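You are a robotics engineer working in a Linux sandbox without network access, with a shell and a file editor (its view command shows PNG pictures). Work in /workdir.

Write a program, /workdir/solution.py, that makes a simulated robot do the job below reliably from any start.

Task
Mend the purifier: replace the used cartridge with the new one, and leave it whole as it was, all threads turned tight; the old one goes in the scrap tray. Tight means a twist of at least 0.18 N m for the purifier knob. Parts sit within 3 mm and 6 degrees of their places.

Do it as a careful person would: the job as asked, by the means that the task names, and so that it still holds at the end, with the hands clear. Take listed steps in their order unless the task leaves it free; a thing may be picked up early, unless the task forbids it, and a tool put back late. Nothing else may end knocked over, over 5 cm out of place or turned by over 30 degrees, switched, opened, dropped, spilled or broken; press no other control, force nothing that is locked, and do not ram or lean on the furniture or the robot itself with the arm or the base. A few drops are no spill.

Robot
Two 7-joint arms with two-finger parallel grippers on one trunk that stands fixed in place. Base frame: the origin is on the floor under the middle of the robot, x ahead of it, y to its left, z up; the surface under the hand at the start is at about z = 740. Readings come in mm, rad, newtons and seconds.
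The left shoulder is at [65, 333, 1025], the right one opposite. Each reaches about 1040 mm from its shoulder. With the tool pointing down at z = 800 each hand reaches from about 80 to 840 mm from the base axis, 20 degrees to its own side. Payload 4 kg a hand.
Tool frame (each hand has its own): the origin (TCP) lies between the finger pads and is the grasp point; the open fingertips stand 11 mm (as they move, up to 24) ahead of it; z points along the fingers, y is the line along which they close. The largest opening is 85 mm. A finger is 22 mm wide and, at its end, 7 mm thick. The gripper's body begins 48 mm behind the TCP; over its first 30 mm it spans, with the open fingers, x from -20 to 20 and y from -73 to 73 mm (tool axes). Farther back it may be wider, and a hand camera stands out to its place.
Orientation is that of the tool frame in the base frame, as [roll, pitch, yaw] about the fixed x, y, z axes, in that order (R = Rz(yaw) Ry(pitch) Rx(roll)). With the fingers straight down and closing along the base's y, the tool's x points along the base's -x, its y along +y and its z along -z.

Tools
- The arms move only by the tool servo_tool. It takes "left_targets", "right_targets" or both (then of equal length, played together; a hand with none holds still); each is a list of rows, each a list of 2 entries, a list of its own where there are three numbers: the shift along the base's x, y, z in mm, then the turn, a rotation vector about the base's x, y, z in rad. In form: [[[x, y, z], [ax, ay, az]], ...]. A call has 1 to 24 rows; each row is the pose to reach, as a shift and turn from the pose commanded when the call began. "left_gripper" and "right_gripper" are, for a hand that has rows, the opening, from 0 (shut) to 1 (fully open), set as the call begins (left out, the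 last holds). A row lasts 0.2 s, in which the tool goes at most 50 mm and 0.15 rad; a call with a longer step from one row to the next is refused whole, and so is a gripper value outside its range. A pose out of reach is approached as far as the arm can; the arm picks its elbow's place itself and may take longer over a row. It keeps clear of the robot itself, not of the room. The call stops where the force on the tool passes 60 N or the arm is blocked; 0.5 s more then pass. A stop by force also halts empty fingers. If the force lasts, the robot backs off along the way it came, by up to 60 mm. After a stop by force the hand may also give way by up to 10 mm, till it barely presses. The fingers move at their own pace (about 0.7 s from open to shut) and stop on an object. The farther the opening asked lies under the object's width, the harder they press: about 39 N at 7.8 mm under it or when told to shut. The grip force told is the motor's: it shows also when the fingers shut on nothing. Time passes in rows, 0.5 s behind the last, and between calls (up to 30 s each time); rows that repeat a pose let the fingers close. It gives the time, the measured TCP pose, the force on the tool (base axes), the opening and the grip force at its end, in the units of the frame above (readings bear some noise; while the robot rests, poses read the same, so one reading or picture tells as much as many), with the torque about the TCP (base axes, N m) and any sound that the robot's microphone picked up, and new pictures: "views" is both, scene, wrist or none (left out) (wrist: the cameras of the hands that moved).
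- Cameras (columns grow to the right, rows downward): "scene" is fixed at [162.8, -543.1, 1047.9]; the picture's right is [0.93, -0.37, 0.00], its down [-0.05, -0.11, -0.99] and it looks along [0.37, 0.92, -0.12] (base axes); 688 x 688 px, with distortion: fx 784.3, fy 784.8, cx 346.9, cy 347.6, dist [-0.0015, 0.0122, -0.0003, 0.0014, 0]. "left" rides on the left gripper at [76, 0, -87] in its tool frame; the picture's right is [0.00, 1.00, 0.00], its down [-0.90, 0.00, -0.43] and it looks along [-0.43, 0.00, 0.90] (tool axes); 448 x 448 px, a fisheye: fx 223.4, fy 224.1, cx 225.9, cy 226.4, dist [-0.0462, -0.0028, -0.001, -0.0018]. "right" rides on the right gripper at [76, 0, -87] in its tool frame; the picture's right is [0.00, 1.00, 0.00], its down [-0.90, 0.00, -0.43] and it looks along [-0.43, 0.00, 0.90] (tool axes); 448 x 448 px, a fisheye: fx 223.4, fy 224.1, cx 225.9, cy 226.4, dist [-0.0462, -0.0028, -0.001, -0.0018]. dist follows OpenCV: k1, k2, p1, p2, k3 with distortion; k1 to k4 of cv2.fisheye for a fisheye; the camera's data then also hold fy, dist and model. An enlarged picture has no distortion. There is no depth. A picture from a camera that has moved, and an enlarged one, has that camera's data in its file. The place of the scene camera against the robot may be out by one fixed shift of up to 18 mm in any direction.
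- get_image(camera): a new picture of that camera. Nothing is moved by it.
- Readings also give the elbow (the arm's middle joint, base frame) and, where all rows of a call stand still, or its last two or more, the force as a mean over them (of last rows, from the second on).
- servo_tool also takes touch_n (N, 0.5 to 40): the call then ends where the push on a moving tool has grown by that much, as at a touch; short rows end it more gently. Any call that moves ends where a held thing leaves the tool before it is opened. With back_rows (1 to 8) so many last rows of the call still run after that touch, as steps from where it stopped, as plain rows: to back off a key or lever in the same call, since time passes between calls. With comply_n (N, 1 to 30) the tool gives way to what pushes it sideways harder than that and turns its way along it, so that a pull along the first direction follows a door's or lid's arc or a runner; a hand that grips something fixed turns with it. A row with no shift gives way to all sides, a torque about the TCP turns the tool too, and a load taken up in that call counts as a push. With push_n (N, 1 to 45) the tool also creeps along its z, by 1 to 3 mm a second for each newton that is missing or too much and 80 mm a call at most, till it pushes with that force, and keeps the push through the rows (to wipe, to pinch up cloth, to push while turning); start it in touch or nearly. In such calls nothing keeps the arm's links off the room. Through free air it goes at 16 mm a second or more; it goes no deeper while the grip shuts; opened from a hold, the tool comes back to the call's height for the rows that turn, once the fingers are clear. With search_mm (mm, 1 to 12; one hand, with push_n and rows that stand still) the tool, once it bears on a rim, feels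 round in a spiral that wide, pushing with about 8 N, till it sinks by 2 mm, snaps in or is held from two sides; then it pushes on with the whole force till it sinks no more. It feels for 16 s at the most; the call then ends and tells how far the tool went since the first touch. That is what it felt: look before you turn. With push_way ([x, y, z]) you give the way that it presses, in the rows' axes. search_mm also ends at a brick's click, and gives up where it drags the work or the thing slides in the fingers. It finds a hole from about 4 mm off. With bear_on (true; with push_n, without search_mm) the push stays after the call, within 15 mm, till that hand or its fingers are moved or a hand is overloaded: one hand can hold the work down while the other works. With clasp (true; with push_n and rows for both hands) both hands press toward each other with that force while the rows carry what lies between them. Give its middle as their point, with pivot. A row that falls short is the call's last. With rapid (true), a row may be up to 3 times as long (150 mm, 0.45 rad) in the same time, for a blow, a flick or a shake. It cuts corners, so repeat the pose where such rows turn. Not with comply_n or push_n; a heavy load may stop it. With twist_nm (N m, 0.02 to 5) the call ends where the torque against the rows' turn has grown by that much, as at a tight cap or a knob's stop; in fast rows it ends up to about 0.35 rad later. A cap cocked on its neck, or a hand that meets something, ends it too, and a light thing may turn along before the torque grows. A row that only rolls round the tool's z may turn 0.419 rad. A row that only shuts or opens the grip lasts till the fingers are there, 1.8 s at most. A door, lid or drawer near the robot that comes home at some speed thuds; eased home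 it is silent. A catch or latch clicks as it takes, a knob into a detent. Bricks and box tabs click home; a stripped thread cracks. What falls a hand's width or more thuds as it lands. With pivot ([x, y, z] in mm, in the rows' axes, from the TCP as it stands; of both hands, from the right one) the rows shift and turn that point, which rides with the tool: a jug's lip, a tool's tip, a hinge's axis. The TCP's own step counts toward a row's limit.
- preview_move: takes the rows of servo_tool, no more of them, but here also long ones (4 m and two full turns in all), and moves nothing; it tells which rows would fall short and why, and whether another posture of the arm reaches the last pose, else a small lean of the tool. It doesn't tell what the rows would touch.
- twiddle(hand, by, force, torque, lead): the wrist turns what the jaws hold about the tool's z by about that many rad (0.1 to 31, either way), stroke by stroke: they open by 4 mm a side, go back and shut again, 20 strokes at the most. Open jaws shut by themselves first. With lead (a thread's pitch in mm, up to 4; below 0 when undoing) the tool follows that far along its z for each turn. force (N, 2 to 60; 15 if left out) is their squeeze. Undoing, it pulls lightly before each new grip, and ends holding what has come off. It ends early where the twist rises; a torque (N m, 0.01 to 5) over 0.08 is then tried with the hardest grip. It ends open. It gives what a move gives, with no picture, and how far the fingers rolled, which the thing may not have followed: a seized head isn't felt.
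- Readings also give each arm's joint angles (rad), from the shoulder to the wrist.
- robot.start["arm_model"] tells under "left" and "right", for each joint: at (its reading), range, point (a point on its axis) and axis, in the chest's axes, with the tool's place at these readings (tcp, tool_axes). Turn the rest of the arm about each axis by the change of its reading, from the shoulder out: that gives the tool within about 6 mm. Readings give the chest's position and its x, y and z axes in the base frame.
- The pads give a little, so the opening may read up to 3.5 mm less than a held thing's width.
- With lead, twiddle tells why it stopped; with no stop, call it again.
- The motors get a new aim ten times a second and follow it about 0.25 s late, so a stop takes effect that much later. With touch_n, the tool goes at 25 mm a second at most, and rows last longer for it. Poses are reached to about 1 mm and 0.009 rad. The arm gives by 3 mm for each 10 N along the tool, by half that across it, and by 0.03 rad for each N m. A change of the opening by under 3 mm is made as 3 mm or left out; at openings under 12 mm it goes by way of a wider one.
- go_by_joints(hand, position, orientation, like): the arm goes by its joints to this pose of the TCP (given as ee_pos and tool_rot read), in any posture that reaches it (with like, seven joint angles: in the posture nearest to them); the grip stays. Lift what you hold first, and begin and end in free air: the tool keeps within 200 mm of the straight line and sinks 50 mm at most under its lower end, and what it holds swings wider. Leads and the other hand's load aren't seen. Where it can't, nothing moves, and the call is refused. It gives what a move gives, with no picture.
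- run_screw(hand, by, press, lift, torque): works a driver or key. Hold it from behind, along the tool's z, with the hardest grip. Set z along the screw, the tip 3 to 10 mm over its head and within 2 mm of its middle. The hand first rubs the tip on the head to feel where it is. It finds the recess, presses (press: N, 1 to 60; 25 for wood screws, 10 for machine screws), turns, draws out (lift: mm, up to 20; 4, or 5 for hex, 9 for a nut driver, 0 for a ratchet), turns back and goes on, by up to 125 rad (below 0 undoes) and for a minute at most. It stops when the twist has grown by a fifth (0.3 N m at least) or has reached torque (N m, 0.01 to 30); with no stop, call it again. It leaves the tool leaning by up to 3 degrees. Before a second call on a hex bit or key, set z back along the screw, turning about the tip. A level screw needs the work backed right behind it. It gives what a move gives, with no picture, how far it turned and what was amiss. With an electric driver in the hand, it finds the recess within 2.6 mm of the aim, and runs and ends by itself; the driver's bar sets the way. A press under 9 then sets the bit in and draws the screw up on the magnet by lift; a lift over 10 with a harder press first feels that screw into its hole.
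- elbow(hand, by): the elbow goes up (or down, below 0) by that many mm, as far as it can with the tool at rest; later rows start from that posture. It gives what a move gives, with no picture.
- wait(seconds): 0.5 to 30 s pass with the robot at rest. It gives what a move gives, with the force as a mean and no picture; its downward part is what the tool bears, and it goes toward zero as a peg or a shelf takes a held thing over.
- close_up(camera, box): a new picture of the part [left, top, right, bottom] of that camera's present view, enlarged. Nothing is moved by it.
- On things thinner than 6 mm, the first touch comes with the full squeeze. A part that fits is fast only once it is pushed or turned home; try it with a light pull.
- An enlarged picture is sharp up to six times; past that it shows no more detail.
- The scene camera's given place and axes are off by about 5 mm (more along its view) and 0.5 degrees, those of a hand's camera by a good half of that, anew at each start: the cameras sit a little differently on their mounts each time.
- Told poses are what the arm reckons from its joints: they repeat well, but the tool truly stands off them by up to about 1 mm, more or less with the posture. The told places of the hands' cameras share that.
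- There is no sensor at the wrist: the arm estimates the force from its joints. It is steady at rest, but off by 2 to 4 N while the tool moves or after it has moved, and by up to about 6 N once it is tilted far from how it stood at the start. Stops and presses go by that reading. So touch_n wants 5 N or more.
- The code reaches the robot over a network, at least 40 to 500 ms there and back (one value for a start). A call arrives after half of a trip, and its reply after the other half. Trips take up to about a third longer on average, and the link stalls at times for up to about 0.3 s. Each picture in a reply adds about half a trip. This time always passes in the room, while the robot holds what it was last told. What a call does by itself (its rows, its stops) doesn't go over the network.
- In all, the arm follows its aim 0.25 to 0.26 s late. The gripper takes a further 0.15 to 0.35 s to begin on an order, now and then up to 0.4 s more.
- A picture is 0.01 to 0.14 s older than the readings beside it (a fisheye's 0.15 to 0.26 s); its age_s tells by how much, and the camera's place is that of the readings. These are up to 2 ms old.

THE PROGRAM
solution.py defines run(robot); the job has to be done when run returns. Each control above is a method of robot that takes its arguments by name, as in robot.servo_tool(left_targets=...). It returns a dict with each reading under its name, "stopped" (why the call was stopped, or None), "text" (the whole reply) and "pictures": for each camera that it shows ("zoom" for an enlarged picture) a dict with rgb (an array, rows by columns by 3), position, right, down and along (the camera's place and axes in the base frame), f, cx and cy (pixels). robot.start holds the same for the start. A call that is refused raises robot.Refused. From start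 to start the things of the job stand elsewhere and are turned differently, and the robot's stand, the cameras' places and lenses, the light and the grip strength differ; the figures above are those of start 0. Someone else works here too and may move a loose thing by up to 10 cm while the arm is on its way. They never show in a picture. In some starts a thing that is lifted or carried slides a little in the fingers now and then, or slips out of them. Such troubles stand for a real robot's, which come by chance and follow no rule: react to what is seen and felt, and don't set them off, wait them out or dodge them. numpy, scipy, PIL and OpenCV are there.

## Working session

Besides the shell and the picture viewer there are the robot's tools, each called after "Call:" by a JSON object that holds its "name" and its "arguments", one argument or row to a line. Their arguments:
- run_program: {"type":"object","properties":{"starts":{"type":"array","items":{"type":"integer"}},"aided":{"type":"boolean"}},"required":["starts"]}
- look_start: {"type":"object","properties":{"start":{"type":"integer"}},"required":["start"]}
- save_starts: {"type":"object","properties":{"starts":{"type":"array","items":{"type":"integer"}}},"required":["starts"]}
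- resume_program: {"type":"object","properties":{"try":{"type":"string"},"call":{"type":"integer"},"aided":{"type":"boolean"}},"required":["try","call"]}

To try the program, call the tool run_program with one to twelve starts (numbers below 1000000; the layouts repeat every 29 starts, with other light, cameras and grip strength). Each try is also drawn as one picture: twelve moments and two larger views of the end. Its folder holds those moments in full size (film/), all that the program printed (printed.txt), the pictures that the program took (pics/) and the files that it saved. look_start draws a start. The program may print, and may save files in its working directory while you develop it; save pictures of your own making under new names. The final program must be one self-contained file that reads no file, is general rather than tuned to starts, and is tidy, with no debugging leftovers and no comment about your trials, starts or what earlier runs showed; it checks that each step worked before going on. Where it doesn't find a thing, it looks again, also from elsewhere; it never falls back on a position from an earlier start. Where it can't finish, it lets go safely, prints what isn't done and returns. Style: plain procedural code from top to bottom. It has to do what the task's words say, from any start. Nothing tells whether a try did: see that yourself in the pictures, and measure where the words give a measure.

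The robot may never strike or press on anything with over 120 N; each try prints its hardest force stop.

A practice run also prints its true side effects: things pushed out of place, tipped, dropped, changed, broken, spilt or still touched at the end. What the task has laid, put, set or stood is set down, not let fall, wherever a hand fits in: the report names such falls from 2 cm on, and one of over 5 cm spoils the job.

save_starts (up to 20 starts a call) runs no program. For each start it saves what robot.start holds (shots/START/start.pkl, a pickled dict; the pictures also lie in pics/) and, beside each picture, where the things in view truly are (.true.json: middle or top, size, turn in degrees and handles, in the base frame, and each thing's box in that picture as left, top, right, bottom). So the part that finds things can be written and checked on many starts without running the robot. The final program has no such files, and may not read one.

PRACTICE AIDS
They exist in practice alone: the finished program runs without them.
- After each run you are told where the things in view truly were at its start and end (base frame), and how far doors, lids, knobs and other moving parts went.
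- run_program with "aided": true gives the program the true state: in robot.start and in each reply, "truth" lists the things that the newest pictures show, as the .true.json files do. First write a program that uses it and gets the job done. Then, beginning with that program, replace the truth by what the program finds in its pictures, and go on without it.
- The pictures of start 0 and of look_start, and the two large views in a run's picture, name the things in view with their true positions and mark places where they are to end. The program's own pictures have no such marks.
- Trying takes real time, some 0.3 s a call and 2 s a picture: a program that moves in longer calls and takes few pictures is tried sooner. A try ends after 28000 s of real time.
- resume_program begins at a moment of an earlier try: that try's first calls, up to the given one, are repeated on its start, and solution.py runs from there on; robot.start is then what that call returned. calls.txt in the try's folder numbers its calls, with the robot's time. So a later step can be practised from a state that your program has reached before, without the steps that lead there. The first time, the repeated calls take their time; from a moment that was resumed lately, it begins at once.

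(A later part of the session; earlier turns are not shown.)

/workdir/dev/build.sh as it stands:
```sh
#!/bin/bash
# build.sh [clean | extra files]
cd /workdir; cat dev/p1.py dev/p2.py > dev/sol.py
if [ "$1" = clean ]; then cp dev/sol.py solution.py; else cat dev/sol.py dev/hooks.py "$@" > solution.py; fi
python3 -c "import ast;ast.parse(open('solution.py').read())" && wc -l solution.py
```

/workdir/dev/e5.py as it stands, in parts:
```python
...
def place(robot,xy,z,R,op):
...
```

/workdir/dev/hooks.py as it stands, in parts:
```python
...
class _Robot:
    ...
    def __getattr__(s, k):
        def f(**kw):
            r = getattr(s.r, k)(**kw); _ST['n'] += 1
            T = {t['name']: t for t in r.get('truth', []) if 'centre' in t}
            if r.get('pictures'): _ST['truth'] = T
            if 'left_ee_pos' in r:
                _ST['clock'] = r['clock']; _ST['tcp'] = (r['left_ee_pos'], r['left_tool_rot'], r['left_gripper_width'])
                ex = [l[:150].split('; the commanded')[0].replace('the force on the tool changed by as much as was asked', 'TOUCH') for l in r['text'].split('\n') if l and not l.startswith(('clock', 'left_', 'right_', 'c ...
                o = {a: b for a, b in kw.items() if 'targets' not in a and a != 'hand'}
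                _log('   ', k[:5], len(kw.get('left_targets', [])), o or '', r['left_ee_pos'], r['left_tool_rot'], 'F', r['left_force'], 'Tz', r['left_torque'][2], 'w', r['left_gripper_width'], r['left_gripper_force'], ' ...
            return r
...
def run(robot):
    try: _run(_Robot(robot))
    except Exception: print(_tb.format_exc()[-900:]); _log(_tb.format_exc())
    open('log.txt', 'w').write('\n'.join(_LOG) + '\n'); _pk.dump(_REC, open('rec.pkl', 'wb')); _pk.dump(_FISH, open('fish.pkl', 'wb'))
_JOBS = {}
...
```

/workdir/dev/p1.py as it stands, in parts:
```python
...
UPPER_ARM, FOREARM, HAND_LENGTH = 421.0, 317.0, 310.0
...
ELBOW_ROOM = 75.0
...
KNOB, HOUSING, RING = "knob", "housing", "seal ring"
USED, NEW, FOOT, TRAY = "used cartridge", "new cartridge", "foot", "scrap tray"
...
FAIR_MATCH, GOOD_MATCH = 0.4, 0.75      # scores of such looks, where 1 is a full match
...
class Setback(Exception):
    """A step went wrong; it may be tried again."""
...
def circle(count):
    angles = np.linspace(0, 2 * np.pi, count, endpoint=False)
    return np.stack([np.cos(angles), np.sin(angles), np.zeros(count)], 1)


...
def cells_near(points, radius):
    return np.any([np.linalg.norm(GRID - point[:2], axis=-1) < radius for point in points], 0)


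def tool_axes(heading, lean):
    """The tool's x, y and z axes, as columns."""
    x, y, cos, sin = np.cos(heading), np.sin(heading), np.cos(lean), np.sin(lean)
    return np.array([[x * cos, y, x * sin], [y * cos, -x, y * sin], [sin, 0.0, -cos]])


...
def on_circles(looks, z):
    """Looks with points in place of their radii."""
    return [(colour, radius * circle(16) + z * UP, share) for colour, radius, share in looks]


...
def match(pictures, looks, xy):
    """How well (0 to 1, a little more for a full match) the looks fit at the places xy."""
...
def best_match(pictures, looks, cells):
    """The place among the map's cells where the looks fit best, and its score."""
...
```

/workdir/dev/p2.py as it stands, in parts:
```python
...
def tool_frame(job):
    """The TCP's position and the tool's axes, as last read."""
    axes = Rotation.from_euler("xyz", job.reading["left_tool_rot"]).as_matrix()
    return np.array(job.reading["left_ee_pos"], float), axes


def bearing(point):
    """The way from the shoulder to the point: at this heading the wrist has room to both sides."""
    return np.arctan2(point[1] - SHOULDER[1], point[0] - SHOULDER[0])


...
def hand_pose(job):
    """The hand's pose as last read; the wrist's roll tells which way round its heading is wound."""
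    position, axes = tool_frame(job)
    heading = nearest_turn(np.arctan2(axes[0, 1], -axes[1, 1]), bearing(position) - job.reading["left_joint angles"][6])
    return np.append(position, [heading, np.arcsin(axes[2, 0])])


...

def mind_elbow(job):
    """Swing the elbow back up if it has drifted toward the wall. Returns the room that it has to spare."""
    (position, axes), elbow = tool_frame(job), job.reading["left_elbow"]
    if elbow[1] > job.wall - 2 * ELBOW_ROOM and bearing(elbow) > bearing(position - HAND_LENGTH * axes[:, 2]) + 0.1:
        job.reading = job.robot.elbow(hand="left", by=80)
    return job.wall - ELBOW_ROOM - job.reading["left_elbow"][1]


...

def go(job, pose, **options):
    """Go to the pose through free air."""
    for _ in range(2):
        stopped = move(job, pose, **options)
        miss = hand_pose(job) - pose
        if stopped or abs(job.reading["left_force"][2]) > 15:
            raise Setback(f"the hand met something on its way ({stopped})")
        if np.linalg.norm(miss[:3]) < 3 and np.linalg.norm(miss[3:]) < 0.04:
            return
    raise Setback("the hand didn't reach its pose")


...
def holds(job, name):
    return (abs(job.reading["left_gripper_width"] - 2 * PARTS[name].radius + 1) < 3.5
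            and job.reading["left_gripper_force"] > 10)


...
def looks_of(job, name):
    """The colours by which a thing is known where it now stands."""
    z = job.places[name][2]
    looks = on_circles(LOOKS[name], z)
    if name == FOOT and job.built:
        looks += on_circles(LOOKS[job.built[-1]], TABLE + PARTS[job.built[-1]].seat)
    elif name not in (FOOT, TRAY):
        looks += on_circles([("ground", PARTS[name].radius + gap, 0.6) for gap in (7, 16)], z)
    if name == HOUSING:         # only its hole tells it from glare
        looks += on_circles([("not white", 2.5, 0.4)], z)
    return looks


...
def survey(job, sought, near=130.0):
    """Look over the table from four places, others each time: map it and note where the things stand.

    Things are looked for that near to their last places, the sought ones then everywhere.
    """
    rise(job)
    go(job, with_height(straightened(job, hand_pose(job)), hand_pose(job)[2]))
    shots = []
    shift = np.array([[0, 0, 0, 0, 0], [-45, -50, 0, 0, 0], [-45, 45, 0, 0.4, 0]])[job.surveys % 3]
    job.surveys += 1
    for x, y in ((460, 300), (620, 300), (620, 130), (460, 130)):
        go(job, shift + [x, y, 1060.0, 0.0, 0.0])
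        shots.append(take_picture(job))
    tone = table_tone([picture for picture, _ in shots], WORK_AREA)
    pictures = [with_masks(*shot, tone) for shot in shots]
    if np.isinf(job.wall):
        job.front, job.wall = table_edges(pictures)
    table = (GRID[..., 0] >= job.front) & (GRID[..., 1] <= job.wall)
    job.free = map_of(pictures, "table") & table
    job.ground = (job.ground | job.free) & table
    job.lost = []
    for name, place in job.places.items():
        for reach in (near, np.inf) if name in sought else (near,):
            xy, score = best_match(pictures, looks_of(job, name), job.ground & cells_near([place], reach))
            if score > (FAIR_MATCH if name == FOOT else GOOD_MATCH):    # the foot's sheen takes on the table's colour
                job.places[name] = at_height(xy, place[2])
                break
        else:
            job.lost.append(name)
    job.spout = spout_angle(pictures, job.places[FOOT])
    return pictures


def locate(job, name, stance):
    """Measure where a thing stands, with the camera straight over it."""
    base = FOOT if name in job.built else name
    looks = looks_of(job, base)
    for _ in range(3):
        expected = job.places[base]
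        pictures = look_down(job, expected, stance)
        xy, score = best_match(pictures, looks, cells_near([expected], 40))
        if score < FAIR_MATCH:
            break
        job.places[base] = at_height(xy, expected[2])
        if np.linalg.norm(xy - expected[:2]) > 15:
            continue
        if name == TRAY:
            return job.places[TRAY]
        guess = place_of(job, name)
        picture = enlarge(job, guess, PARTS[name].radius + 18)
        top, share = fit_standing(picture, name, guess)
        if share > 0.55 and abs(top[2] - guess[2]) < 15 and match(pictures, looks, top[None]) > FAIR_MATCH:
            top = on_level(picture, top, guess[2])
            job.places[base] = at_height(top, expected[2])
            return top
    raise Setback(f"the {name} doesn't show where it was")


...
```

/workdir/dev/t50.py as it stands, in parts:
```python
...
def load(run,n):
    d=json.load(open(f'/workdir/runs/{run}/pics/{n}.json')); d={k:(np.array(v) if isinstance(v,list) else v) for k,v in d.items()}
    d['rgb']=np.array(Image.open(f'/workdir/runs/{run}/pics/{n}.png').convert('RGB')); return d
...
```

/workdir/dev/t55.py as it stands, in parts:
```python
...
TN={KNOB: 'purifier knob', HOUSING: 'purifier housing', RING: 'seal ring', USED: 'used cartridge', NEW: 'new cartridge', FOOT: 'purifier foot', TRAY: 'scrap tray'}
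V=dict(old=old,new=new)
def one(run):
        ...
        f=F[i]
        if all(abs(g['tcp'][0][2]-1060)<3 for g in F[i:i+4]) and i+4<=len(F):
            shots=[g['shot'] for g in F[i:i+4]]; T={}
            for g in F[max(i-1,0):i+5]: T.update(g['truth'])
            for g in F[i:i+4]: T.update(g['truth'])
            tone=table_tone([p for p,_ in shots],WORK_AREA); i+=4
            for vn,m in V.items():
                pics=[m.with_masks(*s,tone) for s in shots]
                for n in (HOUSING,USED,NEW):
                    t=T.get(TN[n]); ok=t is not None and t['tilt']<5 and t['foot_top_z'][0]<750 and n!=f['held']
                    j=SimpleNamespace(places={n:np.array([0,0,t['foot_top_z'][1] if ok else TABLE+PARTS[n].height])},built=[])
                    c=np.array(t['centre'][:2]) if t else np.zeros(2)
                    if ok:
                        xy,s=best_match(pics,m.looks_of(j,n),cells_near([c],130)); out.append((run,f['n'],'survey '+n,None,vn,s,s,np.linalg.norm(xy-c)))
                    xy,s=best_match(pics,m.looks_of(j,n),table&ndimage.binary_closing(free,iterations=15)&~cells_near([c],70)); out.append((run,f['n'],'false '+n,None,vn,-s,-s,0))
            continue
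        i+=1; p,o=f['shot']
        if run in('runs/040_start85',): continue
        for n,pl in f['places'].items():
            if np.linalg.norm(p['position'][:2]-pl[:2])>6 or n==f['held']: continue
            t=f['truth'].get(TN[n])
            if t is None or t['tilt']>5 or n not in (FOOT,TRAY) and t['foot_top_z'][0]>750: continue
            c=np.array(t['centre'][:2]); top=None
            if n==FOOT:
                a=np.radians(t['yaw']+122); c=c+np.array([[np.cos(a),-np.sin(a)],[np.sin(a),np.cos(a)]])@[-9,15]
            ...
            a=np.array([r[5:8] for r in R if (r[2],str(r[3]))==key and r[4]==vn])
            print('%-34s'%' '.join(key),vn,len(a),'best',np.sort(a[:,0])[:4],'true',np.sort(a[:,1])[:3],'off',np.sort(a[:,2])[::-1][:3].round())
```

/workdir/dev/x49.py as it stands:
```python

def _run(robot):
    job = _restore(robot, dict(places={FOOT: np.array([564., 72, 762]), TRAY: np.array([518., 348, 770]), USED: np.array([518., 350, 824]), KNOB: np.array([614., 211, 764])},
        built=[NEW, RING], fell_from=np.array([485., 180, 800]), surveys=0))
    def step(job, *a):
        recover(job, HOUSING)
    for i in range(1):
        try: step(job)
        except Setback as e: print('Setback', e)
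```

```bash
cd /workdir; python3 - <<'E'
import pickle,numpy as np
R=pickle.load(open('dev/t55.pkl','rb'))
o={(r[0],r[1]):r for r in R if r[2]=='survey housing' and r[4]=='old'}
n={(r[0],r[1]):r for r in R if r[2]=='survey housing' and r[4]=='new'}
print([ (k[0][5:],k[1],round(o[k][5],2),int(o[k][7]),round(n[k][5],2),int(n[k][7])) for k in o if n[k][5]<0.9 or n[k][7]>8 or o[k][7]>8])
print(np.sort([r[5] for r in n.values()]).round(2))
for v in ('old','new'):
    a=np.array([-r[5] for r in R if r[2]=='false housing' and r[4]==v]); print(v,(a>0.75).mean(),np.percentile(a,[50,75,90]))
print([(r[0][5:],r[1],round(-r[5],2)) for r in R if r[2]=='false housing' and r[4]=='new' and -r[5]>0.75])
E
```

```text
[('018_start33', 140, np.float64(1.03), 1, np.float64(0.98), 101), ('018_start34', 163, np.float64(0.91), 36, np.float64(0.69), 38), ('018_start38', 140, np.float64(1.0), 3, np.float64(0.85), 116), ('018_start38', 158, np.float64(0.9), 37, np.float64(0.81), 40), ('018_start38', 176, np.float64(1.01), 5, np.float64(0.72), 112), ('018_start38', 194, np.float64(1.0), 3, np.float64(0.87), 115), ('018_start38', 212, np.float64(0.85), 36, np.float64(0.78), 38), ('021_start38', 140, np.float64(1.01), 0, np.float64(0.61), 33), ('023_start38', 6, np.float64(1.0), 3, np.float64(0.86), 116), ('025_start38', 6, np.float64(1.0), 3, np.float64(0.86), 116), ('027_start38', 6, np.float64(1.0), 3, np.float64(0.85), 115), ('027_start38', 38, np.float64(0.87), 35, np.float64(0.73), 40), ('027_start38', 65, np.float64(1.01), 6, np.float64(0.71), 122), ('027_start38', 98, np.float64(1.0), 3, np.float64(0.9), 113), ('027_start38', 130, np.float64(0.86), 34, np.float64(0.74), 39), ('028_start38', 4, np.float64(1.01), 5, np.float64(0.72), 112), ('028_start38', 36, np.float64(1.01), 3, np.float64(0.88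), 115), ('028_start38', 69, np.float64(0.87), 15, np.float64(0.72), 35), ('028_start38', 102, np.float64(1.01), 6, np.float64(0.76), 128), ('028_start38', 135, np.float64(1.01), 3, np.float64(0.88), 115), ('028_start38', 168, np.float64(0.87), 17, np.float64(0.72), 35), ('029_start38', 5, np.float64(1.01), 5, np.float64(0.77), 121), ('029_start38', 34, np.float64(1.01), 3, np.float64(0.87), 117), ('029_start38', 86, np.float64(0.91), 16, np.float64(0.55), 75), ('029_start38', 119, np.float64(1.01), 5, np.float64(0.73), 113), ('029_start38', 158, np.float64(1.01), 3, np.float64(0.87), 116), ('029_start38', 197, np.float64(0.91), 15, np.float64(0.64), 35), ('030_start38', 5, np.float64(1.01), 5, np.float64(0.79), 121), ('030_start38', 34, np.float64(1.01), 3, np.float64(0.87), 116), ('030_start38', 66, np.float64(0.91), 15, np.float64(0.56), 74), ('030_start38', 106, np.float64(1.01), 5, np.float64(0.7), 109), ('031_start38', 5, np.float64(1.01), 5, np.float64(0.79), 121), ('031_start38', 34, np.float64(1.01), 3, np.float64(0.85), 117), ('031_start38', 65, np.float64(0.89), 14, np.float64(0.56), 75), ('031_start38', 105, np.float64(1.01), 5, np.float64(0.72), 111), ('033_start38', 8, np.float64(1.0), 5, np.float64(0.66), 36), ('034_start38', 5, np.float64(1.01), 5, np.float64(0.76), 121), ('034_start38', 34, np.float64(1.01), 3, np.float64(0.87), 116), ('034_start38', 65, np.float64(0.9), 14, np.float64(0.54), 74), ('036_start38', 5, np.float64(1.01), 5, np.float64(0.79), 121), ('036_start38', 34, np.float64(1.01), 3, np.float64(0.86), 115), ('036_start38', 65, np.float64(0.89), 15, np.float64(0.61), 34), ('036_start38', 105, np.float64(1.01), 6, np.float64(0.76), 113), ('036_start38', 147, np.float64(1.01), 3, np.float64(0.87), 116), ('037_start38', 5, np.float64(1.01),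 5, np.float64(0.81), 121), ('037_start38', 15, np.float64(1.0), 2, np.float64(0.87), 117), ('037_start38', 45, np.float64(0.85), 34, np.float64(0.71), 38), ('037_start38', 76, np.float64(1.01), 6, np.float64(0.74), 120), ('037_start38', 116, np.float64(1.0), 2, np.float64(0.86), 115), ('037_start38', 157, np.float64(0.88), 34, np.float64(0.79), 37), ('038_start38', 5, np.float64(1.01), 5, np.float64(0.77), 121), ('038_start38', 28, np.float64(1.01), 2, np.float64(0.89), 115), ('039_start46', 130, np.float64(1.04), 0, np.float64(0.78), 117), ('039_start46', 151, np.float64(1.04), 2, np.float64(0.75), 120), ('039_start46', 172, np.float64(1.04), 0, np.float64(0.82), 1), ('039_start46', 193, np.float64(1.04), 0, np.float64(0.79), 117), ('039_start46', 214, np.float64(1.04), 2, np.float64(0.76), 120), ('039_start56', 202, np.float64(1.04), 3, np.float64(0.89), 1), ('040_start30', 159, np.float64(0.98), 43, np.float64(0.87), 117), ('040_start30', 180, np.float64(0.88), 33, np.float64(0.71), 42), ('040_start30', 201, np.float64(1.0), 4, np.float64(0.8), 126), ('040_start30', 222, np.float64(0.98), 43, np.float64(0.88), 117), ('040_start40', 78, np.float64(1.03), 2, np.float64(0.76), 33), ('041_start30', 44, np.float64(0.99), 42, np.float64(0.83), 117), ('041_start30', 81, np.float64(0.88), 34, np.float64(0.73), 44), ('041_start30', 140, np.float64(0.98), 40, np.float64(0.97), 42), ('043_start30', 6, np.float64(1.0), 4, np.float64(0.8), 124), ('043_start30', 35, np.float64(0.98), 43, np.float64(0.89), 117), ('043_start30', 64, np.float64(0.89), 34, np.float64(0.74), 44), ('044_start108', 185, np.float64(1.05), 0, np.float64(1.0), 136), ('044_start112', 279, np.float64(0.99), 5, np.float64(0.62), 116), ('047_start211', 6, np.float64(1.0), 15, np.float64(0.94), 37), ('047_start211',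 35, np.float64(0.97), 27, np.float64(0.9), 34), ('047_start211', 93, np.float64(1.0), 30, np.float64(0.95), 40), ('047_start211', 123, np.float64(1.0), 1, np.float64(0.86), 36), ('047_start211', 181, np.float64(1.0), 27, np.float64(0.93), 35), ('047_start211', 219, np.float64(1.0), 4, np.float64(0.86), 36), ('047_start211', 258, np.float64(1.02), 2, np.float64(0.68), 32), ('048_start211', 6, np.float64(1.0), 14, np.float64(0.91), 36), ('048_start211', 35, np.float64(1.0), 5, np.float64(0.88), 35), ('048_start211', 93, np.float64(0.99), 22, np.float64(0.93), 36), ('048_start211', 137, np.float64(1.0), 2, np.float64(0.84), 36), ('048_start211', 197, np.float64(1.0), 13, np.float64(0.98), 36), ('048_start211', 237, np.float64(1.0), 1, np.float64(0.9), 36), ('048_start211', 275, np.float64(1.02), 2, np.float64(0.7), 32)]
[0.54 0.55 0.56 0.56 0.61 0.61 0.62 0.64 0.66 0.68 0.69 0.7  0.7  0.71
 0.71 0.71 0.72 0.72 0.72 0.72 0.72 0.73 0.73 0.73 0.74 0.74 0.74 0.75
 0.76 0.76 0.76 0.76 0.76 0.77 0.77 0.78 0.78 0.79 0.79 0.79 0.79 0.79
 0.8  0.8  0.81 0.81 0.82 0.83 0.84 0.85 0.85 0.85 0.86 0.86 0.86 0.86
 0.86 0.86 0.87 0.87 0.87 0.87 0.87 0.87 0.87 0.87 0.88 0.88 0.88 0.88
 0.89 0.89 0.89 0.9  0.9  0.9  0.91 0.93 0.93 0.94 0.94 0.95 0.97 0.97
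 0.98 0.98 0.99 0.99 0.99 0.99 0.99 0.99 0.99 0.99 1.   1.   1.   1.01
 1.01 1.01 1.01 1.01 1.01 1.01 1.01 1.01 1.01 1.01 1.02 1.02 1.02 1.02
 1.02 1.02 1.02 1.02 1.02 1.02 1.02 1.02 1.02 1.03 1.03 1.03 1.03 1.03]
old 1.0 [0.99558323 1.01058295 1.01990477]
new 0.9087136929460581 [0.87227816 0.9645612  0.98934271]
[('014_start16', 4, np.float64(0.76)), ('014_start27', 4, np.float64(0.97)), ('014_start27', 138, np.float64(0.96)), ('014_start4', 4, np.float64(0.79)), ('014_start4', 86, np.float64(0.87)), ('014_start4', 97, np.float64(0.86)), ('014_start4', 108, np.float64(0.89)), ('014_start4', 119, np.float64(0.8)), ('014_start6', 4, np.float64(0.98)), ('015_start16', 4, np.float64(0.77)), ('016_start16', 4, np.float64(0.78)), ('017_start31', 4, np.float64(0.98)), ('017_start45', 4, np.float64(0.78)), ('018_start33', 4, np.float64(0.89)), ('018_start33', 140, np.float64(0.98)), ('018_start33', 258, np.float64(0.91)), ('018_start33', 288, np.float64(0.87)), ('018_start33', 316, np.float64(0.98)), ('018_start33', 344, np.float64(0.9)), ('018_start33', 374, np.float64(0.85)), ('018_start34', 4, np.float64(0.79)), ('018_start34', 163, np.float64(0.87)), ('018_start34', 199, np.float64(0.99)), ('018_start37', 269, np.float64(0.92)), ('018_start37', 299, np.float64(0.78)), ('018_start37', 355, np.float64(0.9)), ('018_start38', 4, np.float64(0.81)), ('018_start38', 140, np.float64(0.75)), ('018_start38', 158, np.float64(0.83)), ('018_start38', 176, np.float64(0.79)), ('018_start38', 194, np.float64(0.87)), ('018_start38', 212, np.float64(0.83)), ('018_start39', 4, np.float64(0.96)), ('018_start39', 170, np.float64(0.99)), ('018_start39', 213, np.float64(1.01)), ('018_start39', 230, np.float64(0.97)), ('018_start39', 246, np.float64(0.88)), ('018_start39', 263, np.float64(1.01)),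 ('018_start39', 278, np.float64(0.96)), ('018_start41', 4, np.float64(0.77)), ('018_start41', 86, np.float64(0.88)), ('018_start41', 104, np.float64(0.77)), ('018_start41', 139, np.float64(0.85)), ('018_start42', 4, np.float64(0.76)), ('018_start42', 242, np.float64(0.84)), ('018_start42', 270, np.float64(0.96)), ('018_start42', 328, np.float64(0.84)), ('018_start42', 356, np.float64(0.93)), ('018_start44', 4, np.float64(0.78)), ('018_start44', 240, np.float64(0.77)), ('018_start44', 268, np.float64(0.9)), ('018_start44', 296, np.float64(0.82)), ('019_start41', 4, np.float64(0.76)), ('019_start44', 4, np.float64(0.78)), ('020_start41', 4, np.float64(0.76)), ('020_start44', 4, np.float64(0.78)), ('021_start33', 4, np.float64(0.86)), ('021_start34', 4, np.float64(0.83)), ('021_start34', 206, np.float64(0.97)), ('021_start38', 140, np.float64(0.84)), ('021_start39', 4, np.float64(0.96)), ('021_start39', 70, np.float64(0.82)), ('021_start39', 168, np.float64(0.99)), ('021_start41', 4, np.float64(0.77)), ('022_start41', 4, np.float64(0.77)), ('022_start44', 4, np.float64(0.78)), ('023_start38', 6, np.float64(0.86)), ('024_start39', 5, np.float64(0.94)), ('025_start38', 6, np.float64(0.86)), ('026_start39', 5, np.float64(0.96)), ('026_start39', 39, np.float64(1.02)), ('026_start39', 62, np.float64(0.95)), ('026_start39', 100, np.float64(0.81)), ('026_start39', 135, np.float64(0.97)), ('026_start39', 157, np.float64(0.97)), ('027_start38', 38, np.float64(0.85)), ('027_start38', 65, np.float64(0.98)), ('027_start38', 98, np.float64(0.9)), ('027_start38', 130, np.float64(0.85)), ('028_start38', 4, np.float64(0.99)), ('028_start38', 36, np.float64(0.85)), ('028_start38', 69, np.float64(0.86)), ('028_start38', 102, np.float64(0.99)), ('028_start38', 135, np.float64(0.98)), ('028_start38',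 168, np.float64(0.86)), ('029_start38', 5, np.float64(1.0)), ('029_start38', 34, np.float64(0.98)), ('029_start38', 86, np.float64(0.89)), ('029_start38', 119, np.float64(1.0)), ('029_start38', 158, np.float64(0.99)), ('029_start38', 197, np.float64(0.92)), ('030_start38', 5, np.float64(1.0)), ('030_start38', 34, np.float64(0.97)), ('030_start38', 66, np.float64(0.87)), ('030_start38', 106, np.float64(1.01)), ('031_start38', 5, np.float64(1.0)), ('031_start38', 34, np.float64(0.94)), ('031_start38', 65, np.float64(0.88)), ('031_start38', 105, np.float64(0.99)), ('033_start38', 8, np.float64(0.76)), ('034_start38', 5, np.float64(1.0)), ('034_start38', 34, np.float64(0.99)), ('034_start38', 65, np.float64(0.87)), ('036_start38', 5, np.float64(1.0)), ('036_start38', 34, np.float64(1.0)), ('036_start38', 65, np.float64(0.88)), ('036_start38', 105, np.float64(0.98)), ('036_start38', 147, np.float64(0.98)), ('037_start38', 5, np.float64(0.91)), ('037_start38', 15, np.float64(0.87)), ('037_start38', 45, np.float64(0.85)), ('037_start38', 76, np.float64(0.81)), ('037_start38', 116, np.float64(0.86)), ('037_start38', 157, np.float64(0.86)), ('038_start38', 5, np.float64(1.0)), ('038_start38', 28, np.float64(0.9)), ('039_start36', 5, np.float64(0.87)), ('039_start36', 15, np.float64(0.97)), ('039_start36', 26, np.float64(0.99)), ('039_start46', 5, np.float64(0.83)), ('039_start46', 130, np.float64(0.89)), ('039_start46', 151, np.float64(0.94)), ('039_start46', 172, np.float64(0.84)), ('039_start46', 193, np.float64(0.89)), ('039_start46', 214, np.float64(0.9)), ('039_start50', 5, np.float64(0.89)), ('039_start52', 113, np.float64(0.82)), ('039_start52', 122, np.float64(0.9)), ('039_start52', 131, np.float64(0.87)), ('039_start52', 140, np.float64(0.82)), ('039_start52', 149, np.float64(0.89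)), ('039_start53', 5, np.float64(0.98)), ('039_start53', 165, np.float64(0.98)), ('039_start54', 5, np.float64(0.93)), ('039_start56', 5, np.float64(0.97)), ('039_start56', 115, np.float64(1.01)), ('039_start56', 152, np.float64(1.0)), ('039_start56', 181, np.float64(0.99)), ('039_start56', 202, np.float64(1.01)), ('039_start56', 223, np.float64(0.98)), ('039_start56', 244, np.float64(0.99)), ('039_start57', 5, np.float64(0.84)), ('040_start30', 5, np.float64(0.87)), ('040_start30', 138, np.float64(0.8)), ('040_start30', 159, np.float64(0.86)), ('040_start30', 180, np.float64(0.84)), ('040_start30', 201, np.float64(0.8)), ('040_start30', 222, np.float64(0.88)), ('040_start40', 5, np.float64(0.96)), ('040_start40', 78, np.float64(0.97)), ('040_start43', 5, np.float64(0.96)), ('040_start47', 5, np.float64(0.83)), ('040_start47', 162, np.float64(0.8)), ('040_start48', 5, np.float64(0.93)), ('040_start49', 5, np.float64(0.84)), ('040_start51', 187, np.float64(0.8)), ('040_start55', 5, np.float64(0.96)), ('040_start75', 5, np.float64(0.8)), ('040_start85', 5, np.float64(0.94)), ('040_start85', 139, np.float64(0.84)), ('040_start85', 150, np.float64(0.96)), ('040_start85', 161, np.float64(0.92)), ('040_start85', 172, np.float64(0.82)), ('040_start85', 183, np.float64(0.97)), ('041_start30', 6, np.float64(0.83)), ('041_start30', 44, np.float64(0.87)), ('041_start30', 81, np.float64(0.86)), ('041_start30', 118, np.float64(0.81)), ('041_start30', 140, np.float64(0.86)), ('043_start30', 6, np.float64(0.8)), ('043_start30', 35, np.float64(0.89)), ('043_start30', 64, np.float64(0.88)), ('044_start101', 5, np.float64(1.0)), ('044_start101', 137, np.float64(0.97)), ('044_start102', 5, np.float64(1.04)), ('044_start103', 5, np.float64(0.85)), ('044_start103', 211, np.float64(0.78)), ('044_start104',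 5, np.float64(0.97)), ('044_start104', 145, np.float64(0.96)), ('044_start105', 5, np.float64(0.92)), ('044_start105', 99, np.float64(1.01)), ('044_start106', 5, np.float64(0.94)), ('044_start107', 5, np.float64(0.9)), ('044_start108', 5, np.float64(0.91)), ('044_start108', 115, np.float64(0.91)), ('044_start108', 185, np.float64(1.0)), ('044_start109', 5, np.float64(0.86)), ('044_start111', 5, np.float64(0.87)), ('044_start112', 5, np.float64(0.76)), ('044_start112', 52, np.float64(0.9)), ('044_start112', 85, np.float64(0.78)), ('044_start112', 115, np.float64(0.79)), ('044_start112', 155, np.float64(0.91)), ('044_start112', 279, np.float64(0.97)), ('046_start210', 5, np.float64(0.96)), ('046_start210', 64, np.float64(0.97)), ('046_start210', 79, np.float64(0.91)), ('046_start210', 102, np.float64(0.98)), ('046_start210', 117, np.float64(0.98)), ('046_start210', 132, np.float64(0.96)), ('047_start211', 6, np.float64(0.84)), ('047_start211', 35, np.float64(0.77)), ('047_start211', 64, np.float64(0.99)), ('047_start211', 93, np.float64(0.96)), ('047_start211', 123, np.float64(0.8)), ('047_start211', 153, np.float64(0.78)), ('047_start211', 181, np.float64(0.81)), ('047_start211', 219, np.float64(0.77)), ('047_start211', 258, np.float64(0.76)), ('048_start211', 6, np.float64(0.86)), ('048_start211', 35, np.float64(0.77)), ('048_start211', 64, np.float64(0.85)), ('048_start211', 93, np.float64(0.81)), ('048_start211', 137, np.float64(0.87)), ('048_start211', 176, np.float64(0.82)), ('048_start211', 197, np.float64(0.82)), ('048_start211', 237, np.float64(0.91)), ('048_start211', 275, np.float64(0.76)), ('050_start219', 6, np.float64(0.86))]
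```

```bash
cd /workdir; python3 - <<'E'
p=open('/workdir/dev/p2.py').read()
old='''    if name == HOUSING:         # only its hole tells it from glare
        looks += on_circles([("not white", 2.5, 0.4)], z)
'''
p=p.replace(old,'')
old='''    looks = looks_of(job, base)
    for _ in range(3):'''
new='''    looks = looks_of(job, base)
    if base == HOUSING:         # its hole shows from this near, and tells it from glare
        looks += on_circles([("not white", 2.5, 0.4)], job.places[base][2])
    for _ in range(3):'''
assert old in p; p=p.replace(old,new)
open('/workdir/dev/p2.py','w').write(p)
t=open('/workdir/dev/t55.py').read()
t=t.replace("out.append((run,f['n'],'survey '+n,None,vn,s,s,np.linalg.norm(xy-c)))","""out.append((run,f['n'],'survey '+n,None,vn,s,match(pics,m.looks_of(j,n),c[None])[0],np.linalg.norm(xy-c)))
                        far=c+np.concatenate([r*circle(12)[:,:2] for r in (45,70,100)]); s=match(pics,m.looks_of(j,n),far).max(); out.append((run,f['n'],'moved '+n,None,vn,-s,-s,0))""")
t=t.replace("for n in (HOUSING,USED,NEW):","for n in (HOUSING,USED,NEW,KNOB,RING):").replace("V=dict(old=old,new=new)","V=dict(new=new)").replace("i+=1; p,o=f['shot']","i+=1; continue")
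t=t.replace("xy,s=best_match(pics,m.looks_of(j,n),table&","0 and best_match(pics,m.looks_of(j,n),table&").replace("; out.append((run,f['n'],'false '+n,None,vn,-s,-s,0))","")
t=t.replace("np.sort(a[:,1])[:3]","np.percentile(a[:,1],[0,2,5,10,20,50])")
open('/workdir/dev/t56.py','w').write(t)
E
dev/build.sh; python3 dev/t56.py 'runs/*'
```

```text
1306 solution.py
moved housing None                 new 126 best [-0.87 -0.86 -0.86 -0.84] true [-0.87 -0.85 -0.78 -0.73 -0.62 -0.49] off [0. 0. 0.]
moved knob None                    new 139 best [-0.7  -0.56 -0.51 -0.51] true [-0.7  -0.51 -0.44 -0.33 -0.2  -0.06] off [0. 0. 0.]
moved new cartridge None           new 152 best [-0.22 -0.21 -0.2  -0.2 ] true [-0.22 -0.2  -0.15 -0.13 -0.11 -0.05] off [0. 0. 0.]
moved seal ring None               new 110 best [-0.23 -0.2  -0.12 -0.11] true [-0.23 -0.12 -0.   -0.   -0.   -0.  ] off [0. 0. 0.]
moved used cartridge None          new 144 best [-0.47 -0.43 -0.42 -0.42] true [-0.47 -0.42 -0.39 -0.36 -0.29 -0.13] off [0. 0. 0.]
survey housing None                new 126 best [0.85 0.85 0.86 0.87] true [0.39 0.41 0.45 0.52 0.76 1.01] off [44. 43. 43.]
survey knob None                   new 139 best [0.95 0.96 0.98 1.  ] true [0.72 0.82 0.97 1.   1.02 1.03] off [11. 10. 10.]
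survey new cartridge None          new 152 best [0.9  0.93 1.   1.01] true [0.61 0.78 0.93 1.   1.01 1.02] off [8. 8. 7.]
survey seal ring None              new 110 best [1.02 1.03 1.03 1.03] true [0.86 1.02 1.02 1.03 1.03 1.03] off [7. 5. 5.]
survey used cartridge None         new 144 best [0.88 0.98 0.99 1.  ] true [0.52 0.98 1.   1.01 1.01 1.02] off [16.  9.  5.]
```

```bash
cd /workdir; python3 - <<'E'
p=open('/workdir/dev/p2.py').read()
old='''    for name, place in job.places.items():
        for reach in (near, np.inf) if name in sought else (near,):
            xy, score = best_match(pictures, looks_of(job, name), job.ground & cells_near([place], reach))
'''
new='''    for name, place in job.places.items():
        looks = looks_of(job, name)
        if name not in (FOOT, *sought) and match(pictures, looks, place[None]) > FAIR_MATCH:
            continue
        for reach in (near, np.inf) if name in sought else (near,):
            xy, score = best_match(pictures, looks, job.ground & cells_near([place], reach))
'''
assert old in p; p=p.replace(old,new)
old='''    Things are looked for that near to their last places, the sought ones then everywhere.
'''
new='''    Things are looked for at their last places, then that near to them, the sought ones then everywhere.
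'''
assert old in p; p=p.replace(old,new)
open('/workdir/dev/p2.py','w').write(p)
h=open('/workdir/dev/hooks.py').read()
h=h.replace("'j7', r['left_joint angles'][6]","'j', r['left_joint angles']")
h=h.replace("    open('log.txt', 'w')","    print([l[-160:] for l in _LOG if 'leant' in l][:2] or 'no arm contact')\n    open('log.txt', 'w')")
open('/workdir/dev/hooks.py','w').write(h)
E
sed -i 's/for i in range(1):/for i in range(2):/; s/        try: step(job)/        try: step(job); break/' dev/x49.py; cat dev/x49.py | tail -5; dev/build.sh dev/x49.py
```

```text
    def step(job, *a):
        recover(job, HOUSING)
    for i in range(2):
        try: step(job); break
        except Setback as e: print('Setback', e)
1319 solution.py
```

Call:
{"name": "resume_program", "arguments": {
  "try": "049_start219",
  "call": 306,
  "aided": true
}}

```text
start 219: the program ran to its end; ended at 905 s after 67 calls; force stops 0; side effects: none; picture: runs/055_start219/film.png
truly, at the start (base frame, mm): purifier foot middle [577.0, 61.0, 808.0], turned -101.0 degrees; new cartridge middle [718.0, 325.0, 780.0], turned -87.0 degrees; purifier housing middle [564.0, 72.0, 813.0], turned -101.0 degrees; purifier knob middle [564.0, 72.0, 876.0], turned -101.0 degrees; scrap tray top [518.0, 348.0, 744.0], turned -68.0 degrees; scrap tray middle [518.0, 348.0, 755.0], turned -68.0 degrees; water basin middle [547.0, -115.0, 760.0], turned -90.0 degrees; water pump middle [497.0, -245.0, 766.0], turned -90.0 degrees; battery cover middle [592.0, -245.0, 755.0], turned -90.0 degrees; battery middle [657.0, -210.0, 765.0], turned -90.0 degrees
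truly, at the end (base frame, mm): purifier foot middle [577.0, 61.0, 808.0], turned -101.0 degrees; new cartridge middle [563.0, 72.0, 802.0], turned -103.0 degrees; seal ring middle [564.0, 72.0, 850.0], turned -102.0 degrees; purifier housing middle [424.0, 126.0, 791.0], turned -130.0 degrees; purifier knob middle [611.0, 209.0, 752.0], turned -21.0 degrees; used cartridge middle [518.0, 350.0, 784.0], turned -118.0 degrees; scrap tray top [518.0, 348.0, 744.0], turned -68.0 degrees; scrap tray middle [518.0, 348.0, 755.0], turned -68.0 degrees; water basin middle [547.0, -115.0, 760.0], turned -90.0 degrees; water pump middle [497.0, -245.0, 766.0], turned -90.0 degrees; battery cover middle [592.0, -245.0, 755.0], turned -90.0 degrees
no arm contact
```

```bash
cd /workdir; grep -v "match\|  fit" runs/051_start219/log.txt | sed -n '/PARK/,$p' | sed -E 's/ F \[.*w [0-9.]+ [0-9.]+//; s/\[-?3\.1[0-9]*, /[/' | cut -c1-220 | head -50
```

```text
grep: runs/051_start219/log.txt: No such file or directory
```

```bash
cd /workdir; grep -v "match\|  fit" runs/055_start219/log.txt | sed -n '/PARK/,$p' | sed -E 's/ F \[.*w [0-9.]+ [0-9.]+//; s/\[-?3\.1[0-9]*, /[/' | cut -c1-200 | head -32
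```

```text
 32  822.7 PARK housing [426.   130.   827.     1.09  -0.68]
 33  825.4     servo 1 {'left_gripper': 0.8941176470588236} [394.5, 206.4, 924.9] [0.005, -0.368] j [0.663, 0.276, 0.394, 1.984, -0.134, 0.911, 0.168] el [155.9, 262.8, 1429.0] 
 34  826.7     servo 2  [394.5, 206.4, 924.9] [0.005, -0.368] j [0.663, 0.276, 0.394, 1.984, -0.134, 0.911, 0.168] el [155.9, 262.8, 1429.0] 
 35  829.0     servo 7  [439.9, 170.8, 925.4] [-0.005, 0.247] j [0.785, 0.398, 0.534, 1.827, -0.241, 0.974, -0.398] el [182.1, 217.1, 1411.1] 
 36  835.0     servo 9  [439.1, 170.9, 925.5] [-0.845, 0.243] j [0.475, 0.424, -0.6, 2.375, 1.574, 1.019, -2.588] el [214.0, 258.0, 1410.0] 
 37  840.8     servo 24 {'touch_n': 7.0} [438.6, 170.8, 811.1] [-0.843, 0.251] j [0.531, 0.867, -0.571, 2.445, 1.909, 1.269, -3.06] el [337.9, 174.0, 1299.9] 
 38  843.4     servo 8 {'touch_n': 7.0} [439.2, 171.0, 776.5] [-0.843, 0.243] j [0.398, 1.1, -0.754, 2.435, 1.983, 1.536, -3.061] el [407.0, 191.9, 1220.2] 
 39  845.6     servo 1 {'left_gripper': 0.0} [439.2, 170.7, 776.7] [-0.843, 0.243] j [0.398, 1.1, -0.754, 2.435, 1.984, 1.536, -3.063] el [405.9, 192.0, 1220.1] 
 40  849.0     servo 12  [438.8, 170.6, 991.5] [-0.846, 0.237] j [0.005, 0.377, -1.173, 2.276, 1.415, 1.194, -2.304] el [210.0, 339.1, 1418.1] 
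 41  851.0     servo 6  [438.5, 170.3, 990.9] [-0.318, 0.236] j [-0.429, 0.529, -1.436, 1.906, 0.902, 1.192, -1.56] el [243.0, 425.8, 1391.1] 
 42  853.5     elbow 0 {'by': 80} [439.0, 169.9, 990.9] [-0.316, 0.237] j [-0.063, 0.23, -0.754, 1.911, 0.517, 0.923, -1.189] el [151.0, 342.9, 1434.9] ['left hand out of reach, approached as far as t
 43  855.3     servo 4  [439.4, 171.5, 990.9] [0.007, 0.236] j [-0.162, 0.407, -0.78, 1.662, 0.297, 1.203, -0.923] el [218.9, 362.9, 1413.0] 
 44  856.8     elbow 0 {'by': 80} [439.2, 171.6, 990.5] [0.0, 0.243] j [-0.016, 0.356, -0.562, 1.67, 0.206, 1.178, -0.843] el [203.1, 338.9, 1420.2] ['left hand out of reach, approached as far as the 
 45  859.6     servo 9  [425.9, 130.0, 991.6] [0.002, 1.084] j [0.213, 0.335, -0.382, 1.662, 0.133, 1.166, -1.712] el [193.9, 306.9, 1422.9] 
 46  862.1     servo 8  [426.3, 130.4, 991.4] [0.677, 1.086] j [-0.29, 0.534, -0.529, 1.644, -0.407, 1.26, -1.115] el [261.0, 395.7, 1389.1] 
 47  863.6     elbow 0 {'by': 80} [425.8, 129.9, 991.3] [0.675, 1.084] j [-0.162, 0.499, -0.332, 1.651, -0.494, 1.299, -1.03] el [256.0, 368.1, 1395.1] ['left hand out of reach, approached as far as t
 48  869.3     servo 24 {'touch_n': 7.0} [425.8, 129.7, 921.7] [0.675, 1.084] j [-0.154, 0.602, -0.321, 1.742, -0.499, 1.129, -0.934] el [293.2, 372.0, 1373.0] 
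 49  871.0     elbow 0 {'by': 80} [425.8, 129.6, 922.0] [0.675, 1.084] j [0.005, 0.578, -0.082, 1.749, -0.616, 1.194, -0.822] el [288.9, 334.1, 1378.1] ['left hand out of reach, approached as far as t
 50  876.7     servo 24 {'touch_n': 7.0} [425.8, 130.0, 853.8] [0.675, 1.086] j [-0.002, 0.702, -0.093, 1.803, -0.649, 1.045, -0.712] el [331.0, 336.0, 1347.0] 
 51  880.2     servo 24 {'touch_n': 7.0} [426.1, 130.1, 823.2] [0.681, 1.082] j [-0.01, 0.766, -0.103, 1.815, -0.67, 0.986, -0.658] el [351.1, 338.9, 1327.9] ['stopped in row 13 (left hand): TOUCH']
 52  881.7     servo 23 {'touch_n': 7.0} [426.4, 130.8, 823.5] [0.679, 1.082] j [-0.01, 0.764, -0.101, 1.815, -0.668, 0.986, -0.658] el [351.0, 339.0, 1328.9] ['stopped in row 3 (left hand): TOUCH']
 53  883.4     servo 1 {'left_gripper': 0.9176470588235294} [426.4, 130.7, 823.5] [0.679, 1.082] j [-0.01, 0.766, -0.101, 1.815, -0.668, 0.986, -0.658] el [351.0, 339.0, 1328.9] 
 54  885.8     servo 7  [425.9, 130.2, 924.7] [0.679, 1.082] j [0.003, 0.572, -0.082, 1.747, -0.618, 1.203, -0.82] el [287.9, 335.0, 1378.9] 
 54  885.8 SHIFTED housing [439.15 170.7  777.     0.25   0.84] [426.   130.   827.     1.09  -0.68]
 55  888.1     servo 7  [425.9, 130.4, 924.8] [0.098, 1.093] j [0.483, 0.387, 0.08, 1.798, -0.157, 0.967, -1.41] el [204.0, 261.0, 1414.0] 
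 56  889.5     servo 2  [426.5, 130.7, 924.2] [0.0, 1.079] j [0.576, 0.391, 0.11, 1.791, -0.052, 0.967, -1.522] el [198.0, 247.0, 1414.1] 
 57  892.5     servo 11  [414.7, 249.4, 1060.7] [0.002, -0.005] j [0.23, 0.138, 0.012, 1.662, -0.002, 1.344, -0.213] el [118.0, 322.0, 1441.8] 
 59  895.3     servo 6  [574.7, 250.2, 1059.5] [0.002, 0.004] j [0.175, 0.515, 0.044, 1.126, -0.021, 1.503, -0.14] el [264.9, 299.0, 1390.9] 
 61  898.1     servo 6  [575.4, 79.4, 1059.6] [-0.005, 0.001] j [0.461, 0.658, 0.021, 0.876, -0.01, 1.602, -0.447] el [293.0, 221.1, 1357.8] 
 63  901.0     servo 6  [414.8, 80.6, 1060.4] [0.0, 0.002] j [0.597, 0.302, -0.019, 1.45, 0.007, 1.391, -0.62] el [166.1, 263.9, 1427.0] 
 64  901.0 SURVEY {'foot': array([566.79,  77.39, 762.  ]), 'scrap tray': array([518., 348., 770.]), 'used cartridge': array([518., 350., 824.]), 'knob': array([614., 211., 764.]), 'housing': array([4
 64  901.0 STANCE housing [429.4  131.51 842.  ] [-0.51  0.  ]
```

```bash
cd /workdir; python3 - <<'E'
p=open('/workdir/dev/p2.py').read()
old=p[p.index('def mind_elbow(job):'):p.index('def go(job, pose')]
new='''def mind_elbow(job, change):
    """The share of a change of pose for which the elbow has room.

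    The elbow drifts toward the wall as the hand moves; where room is short, it is first swung back up.
    """
    (position, axes), elbow = tool_frame(job), job.reading["left_elbow"]
    drift = 1 + np.maximum(change[1:3], 0) @ [0.5, abs(axes[2, 0])] + np.abs(change[3:]) @ [35, 250]
    swung_out = bearing(elbow) > bearing(position - HAND_LENGTH * axes[:, 2]) + 0.1
    if swung_out and elbow[1] + max(drift, ELBOW_ROOM) > job.wall - ELBOW_ROOM:
        job.reading = job.robot.elbow(hand="left", by=80)
    return (job.wall - ELBOW_ROOM - job.reading["left_elbow"][1]) / drift


def move(job, pose, step=40.0, **options):
    """Go straight toward the pose, by step mm a row. Returns why the hand stopped, or None."""
    for _ in range(10):
        share = mind_elbow(job, pose - hand_pose(job))
        start, (position, axes) = hand_pose(job), tool_frame(job)
        change = pose - start
        count = int(max(np.linalg.norm(change[:3]) / step, np.linalg.norm(change[3:]) / 0.11)) + 1
        most = int(np.clip(share * count, 2, 23))
        path = start + np.outer(np.arange(1, count + 1)[:most] / count, change)
        rows = [[(p[:3] - position).tolist(), Rotation.from_matrix(tool_axes(*p[3:]) @ axes.T).as_rotvec().tolist()]
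                for p in path]
        job.reading = job.robot.servo_tool(left_targets=rows + rows[-1:], **options)
        if job.reading["stopped"] or count <= most:
            break
    if job.held and not holds(job, job.held):
        raise Setback(f"the {job.held} slipped out of the fingers")
    return job.reading["stopped"]


'''
p=p.replace(old,new)
open('/workdir/dev/p2.py','w').write(p)
E
cat > dev/el.py <<'E'
import glob,re,sys,numpy as np
for f in sorted(glob.glob(f'/workdir/runs/{sys.argv[1]}*/log.txt')):
    t=open(f).read(); w=re.search(r'wall ([0-9.]+)',t)
    if not w: continue
    w=float(w.group(1)); el=np.array([[float(x) for x in m.split(',')] for m in re.findall(r'el \[([^\]]*)\]',t)])[1:]
    sh=[float(x) for x in re.findall(r'share ([0-9.]+)',t)]
    print(f.split('/')[-2], 'wall',w,'least room', int(w-el[:,1].max()), 'elbow calls',t.count('elbow 0'),'out of reach',len([l for l in t.split('\n') if 'out of reach' in l and 'servo' in l]),'shares',np.sort(sh)[:3],'tight',re.findall(r'TIGHT rel ([-0-9.]+)',t))
E
dev/build.sh dev/x49.py
```

```text
1320 solution.py
```

Call:
{"name": "resume_program", "arguments": {
  "try": "049_start219",
  "call": 306,
  "aided": true
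}}

```text
start 219: the program ran to its end; ended at 912 s after 73 calls; force stops 0; side effects: none; picture: runs/056_start219/film.png
truly, at the start (base frame, mm): purifier foot middle [577.0, 61.0, 808.0], turned -101.0 degrees; new cartridge middle [718.0, 325.0, 780.0], turned -87.0 degrees; purifier housing middle [564.0, 72.0, 813.0], turned -101.0 degrees; purifier knob middle [564.0, 72.0, 876.0], turned -101.0 degrees; scrap tray top [518.0, 348.0, 744.0], turned -68.0 degrees; scrap tray middle [518.0, 348.0, 755.0], turned -68.0 degrees; water basin middle [547.0, -115.0, 760.0], turned -90.0 degrees; water pump middle [497.0, -245.0, 766.0], turned -90.0 degrees; battery cover middle [592.0, -245.0, 755.0], turned -90.0 degrees; battery middle [657.0, -210.0, 765.0], turned -90.0 degrees
truly, at the end (base frame, mm): purifier foot middle [577.0, 61.0, 808.0], turned -101.0 degrees; new cartridge middle [563.0, 72.0, 802.0], turned -103.0 degrees; seal ring middle [564.0, 72.0, 850.0], turned -102.0 degrees; purifier housing middle [419.0, 116.0, 791.0], turned -131.0 degrees; purifier knob middle [611.0, 209.0, 752.0], turned -21.0 degrees; used cartridge middle [518.0, 350.0, 784.0], turned -118.0 degrees; scrap tray top [518.0, 348.0, 744.0], turned -68.0 degrees; scrap tray middle [518.0, 348.0, 755.0], turned -68.0 degrees; water basin middle [547.0, -115.0, 760.0], turned -90.0 degrees; water pump middle [497.0, -245.0, 766.0], turned -90.0 degrees; battery cover middle [592.0, -245.0, 755.0], turned -90.0 degrees
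no arm contact
```

```bash
cd /workdir; python3 dev/el.py 05; dev/build.sh
```

```text
050_start219 wall 493.0 least room 60 elbow calls 3 out of reach 0 shares [0.17 0.19 0.21] tight []
055_start219 wall 496.0 least room 70 elbow calls 4 out of reach 0 shares [0.2  0.22 0.24] tight []
056_start219 wall 496.0 least room 106 elbow calls 7 out of reach 0 shares [0.21 0.22 0.23] tight []
1311 solution.py
```

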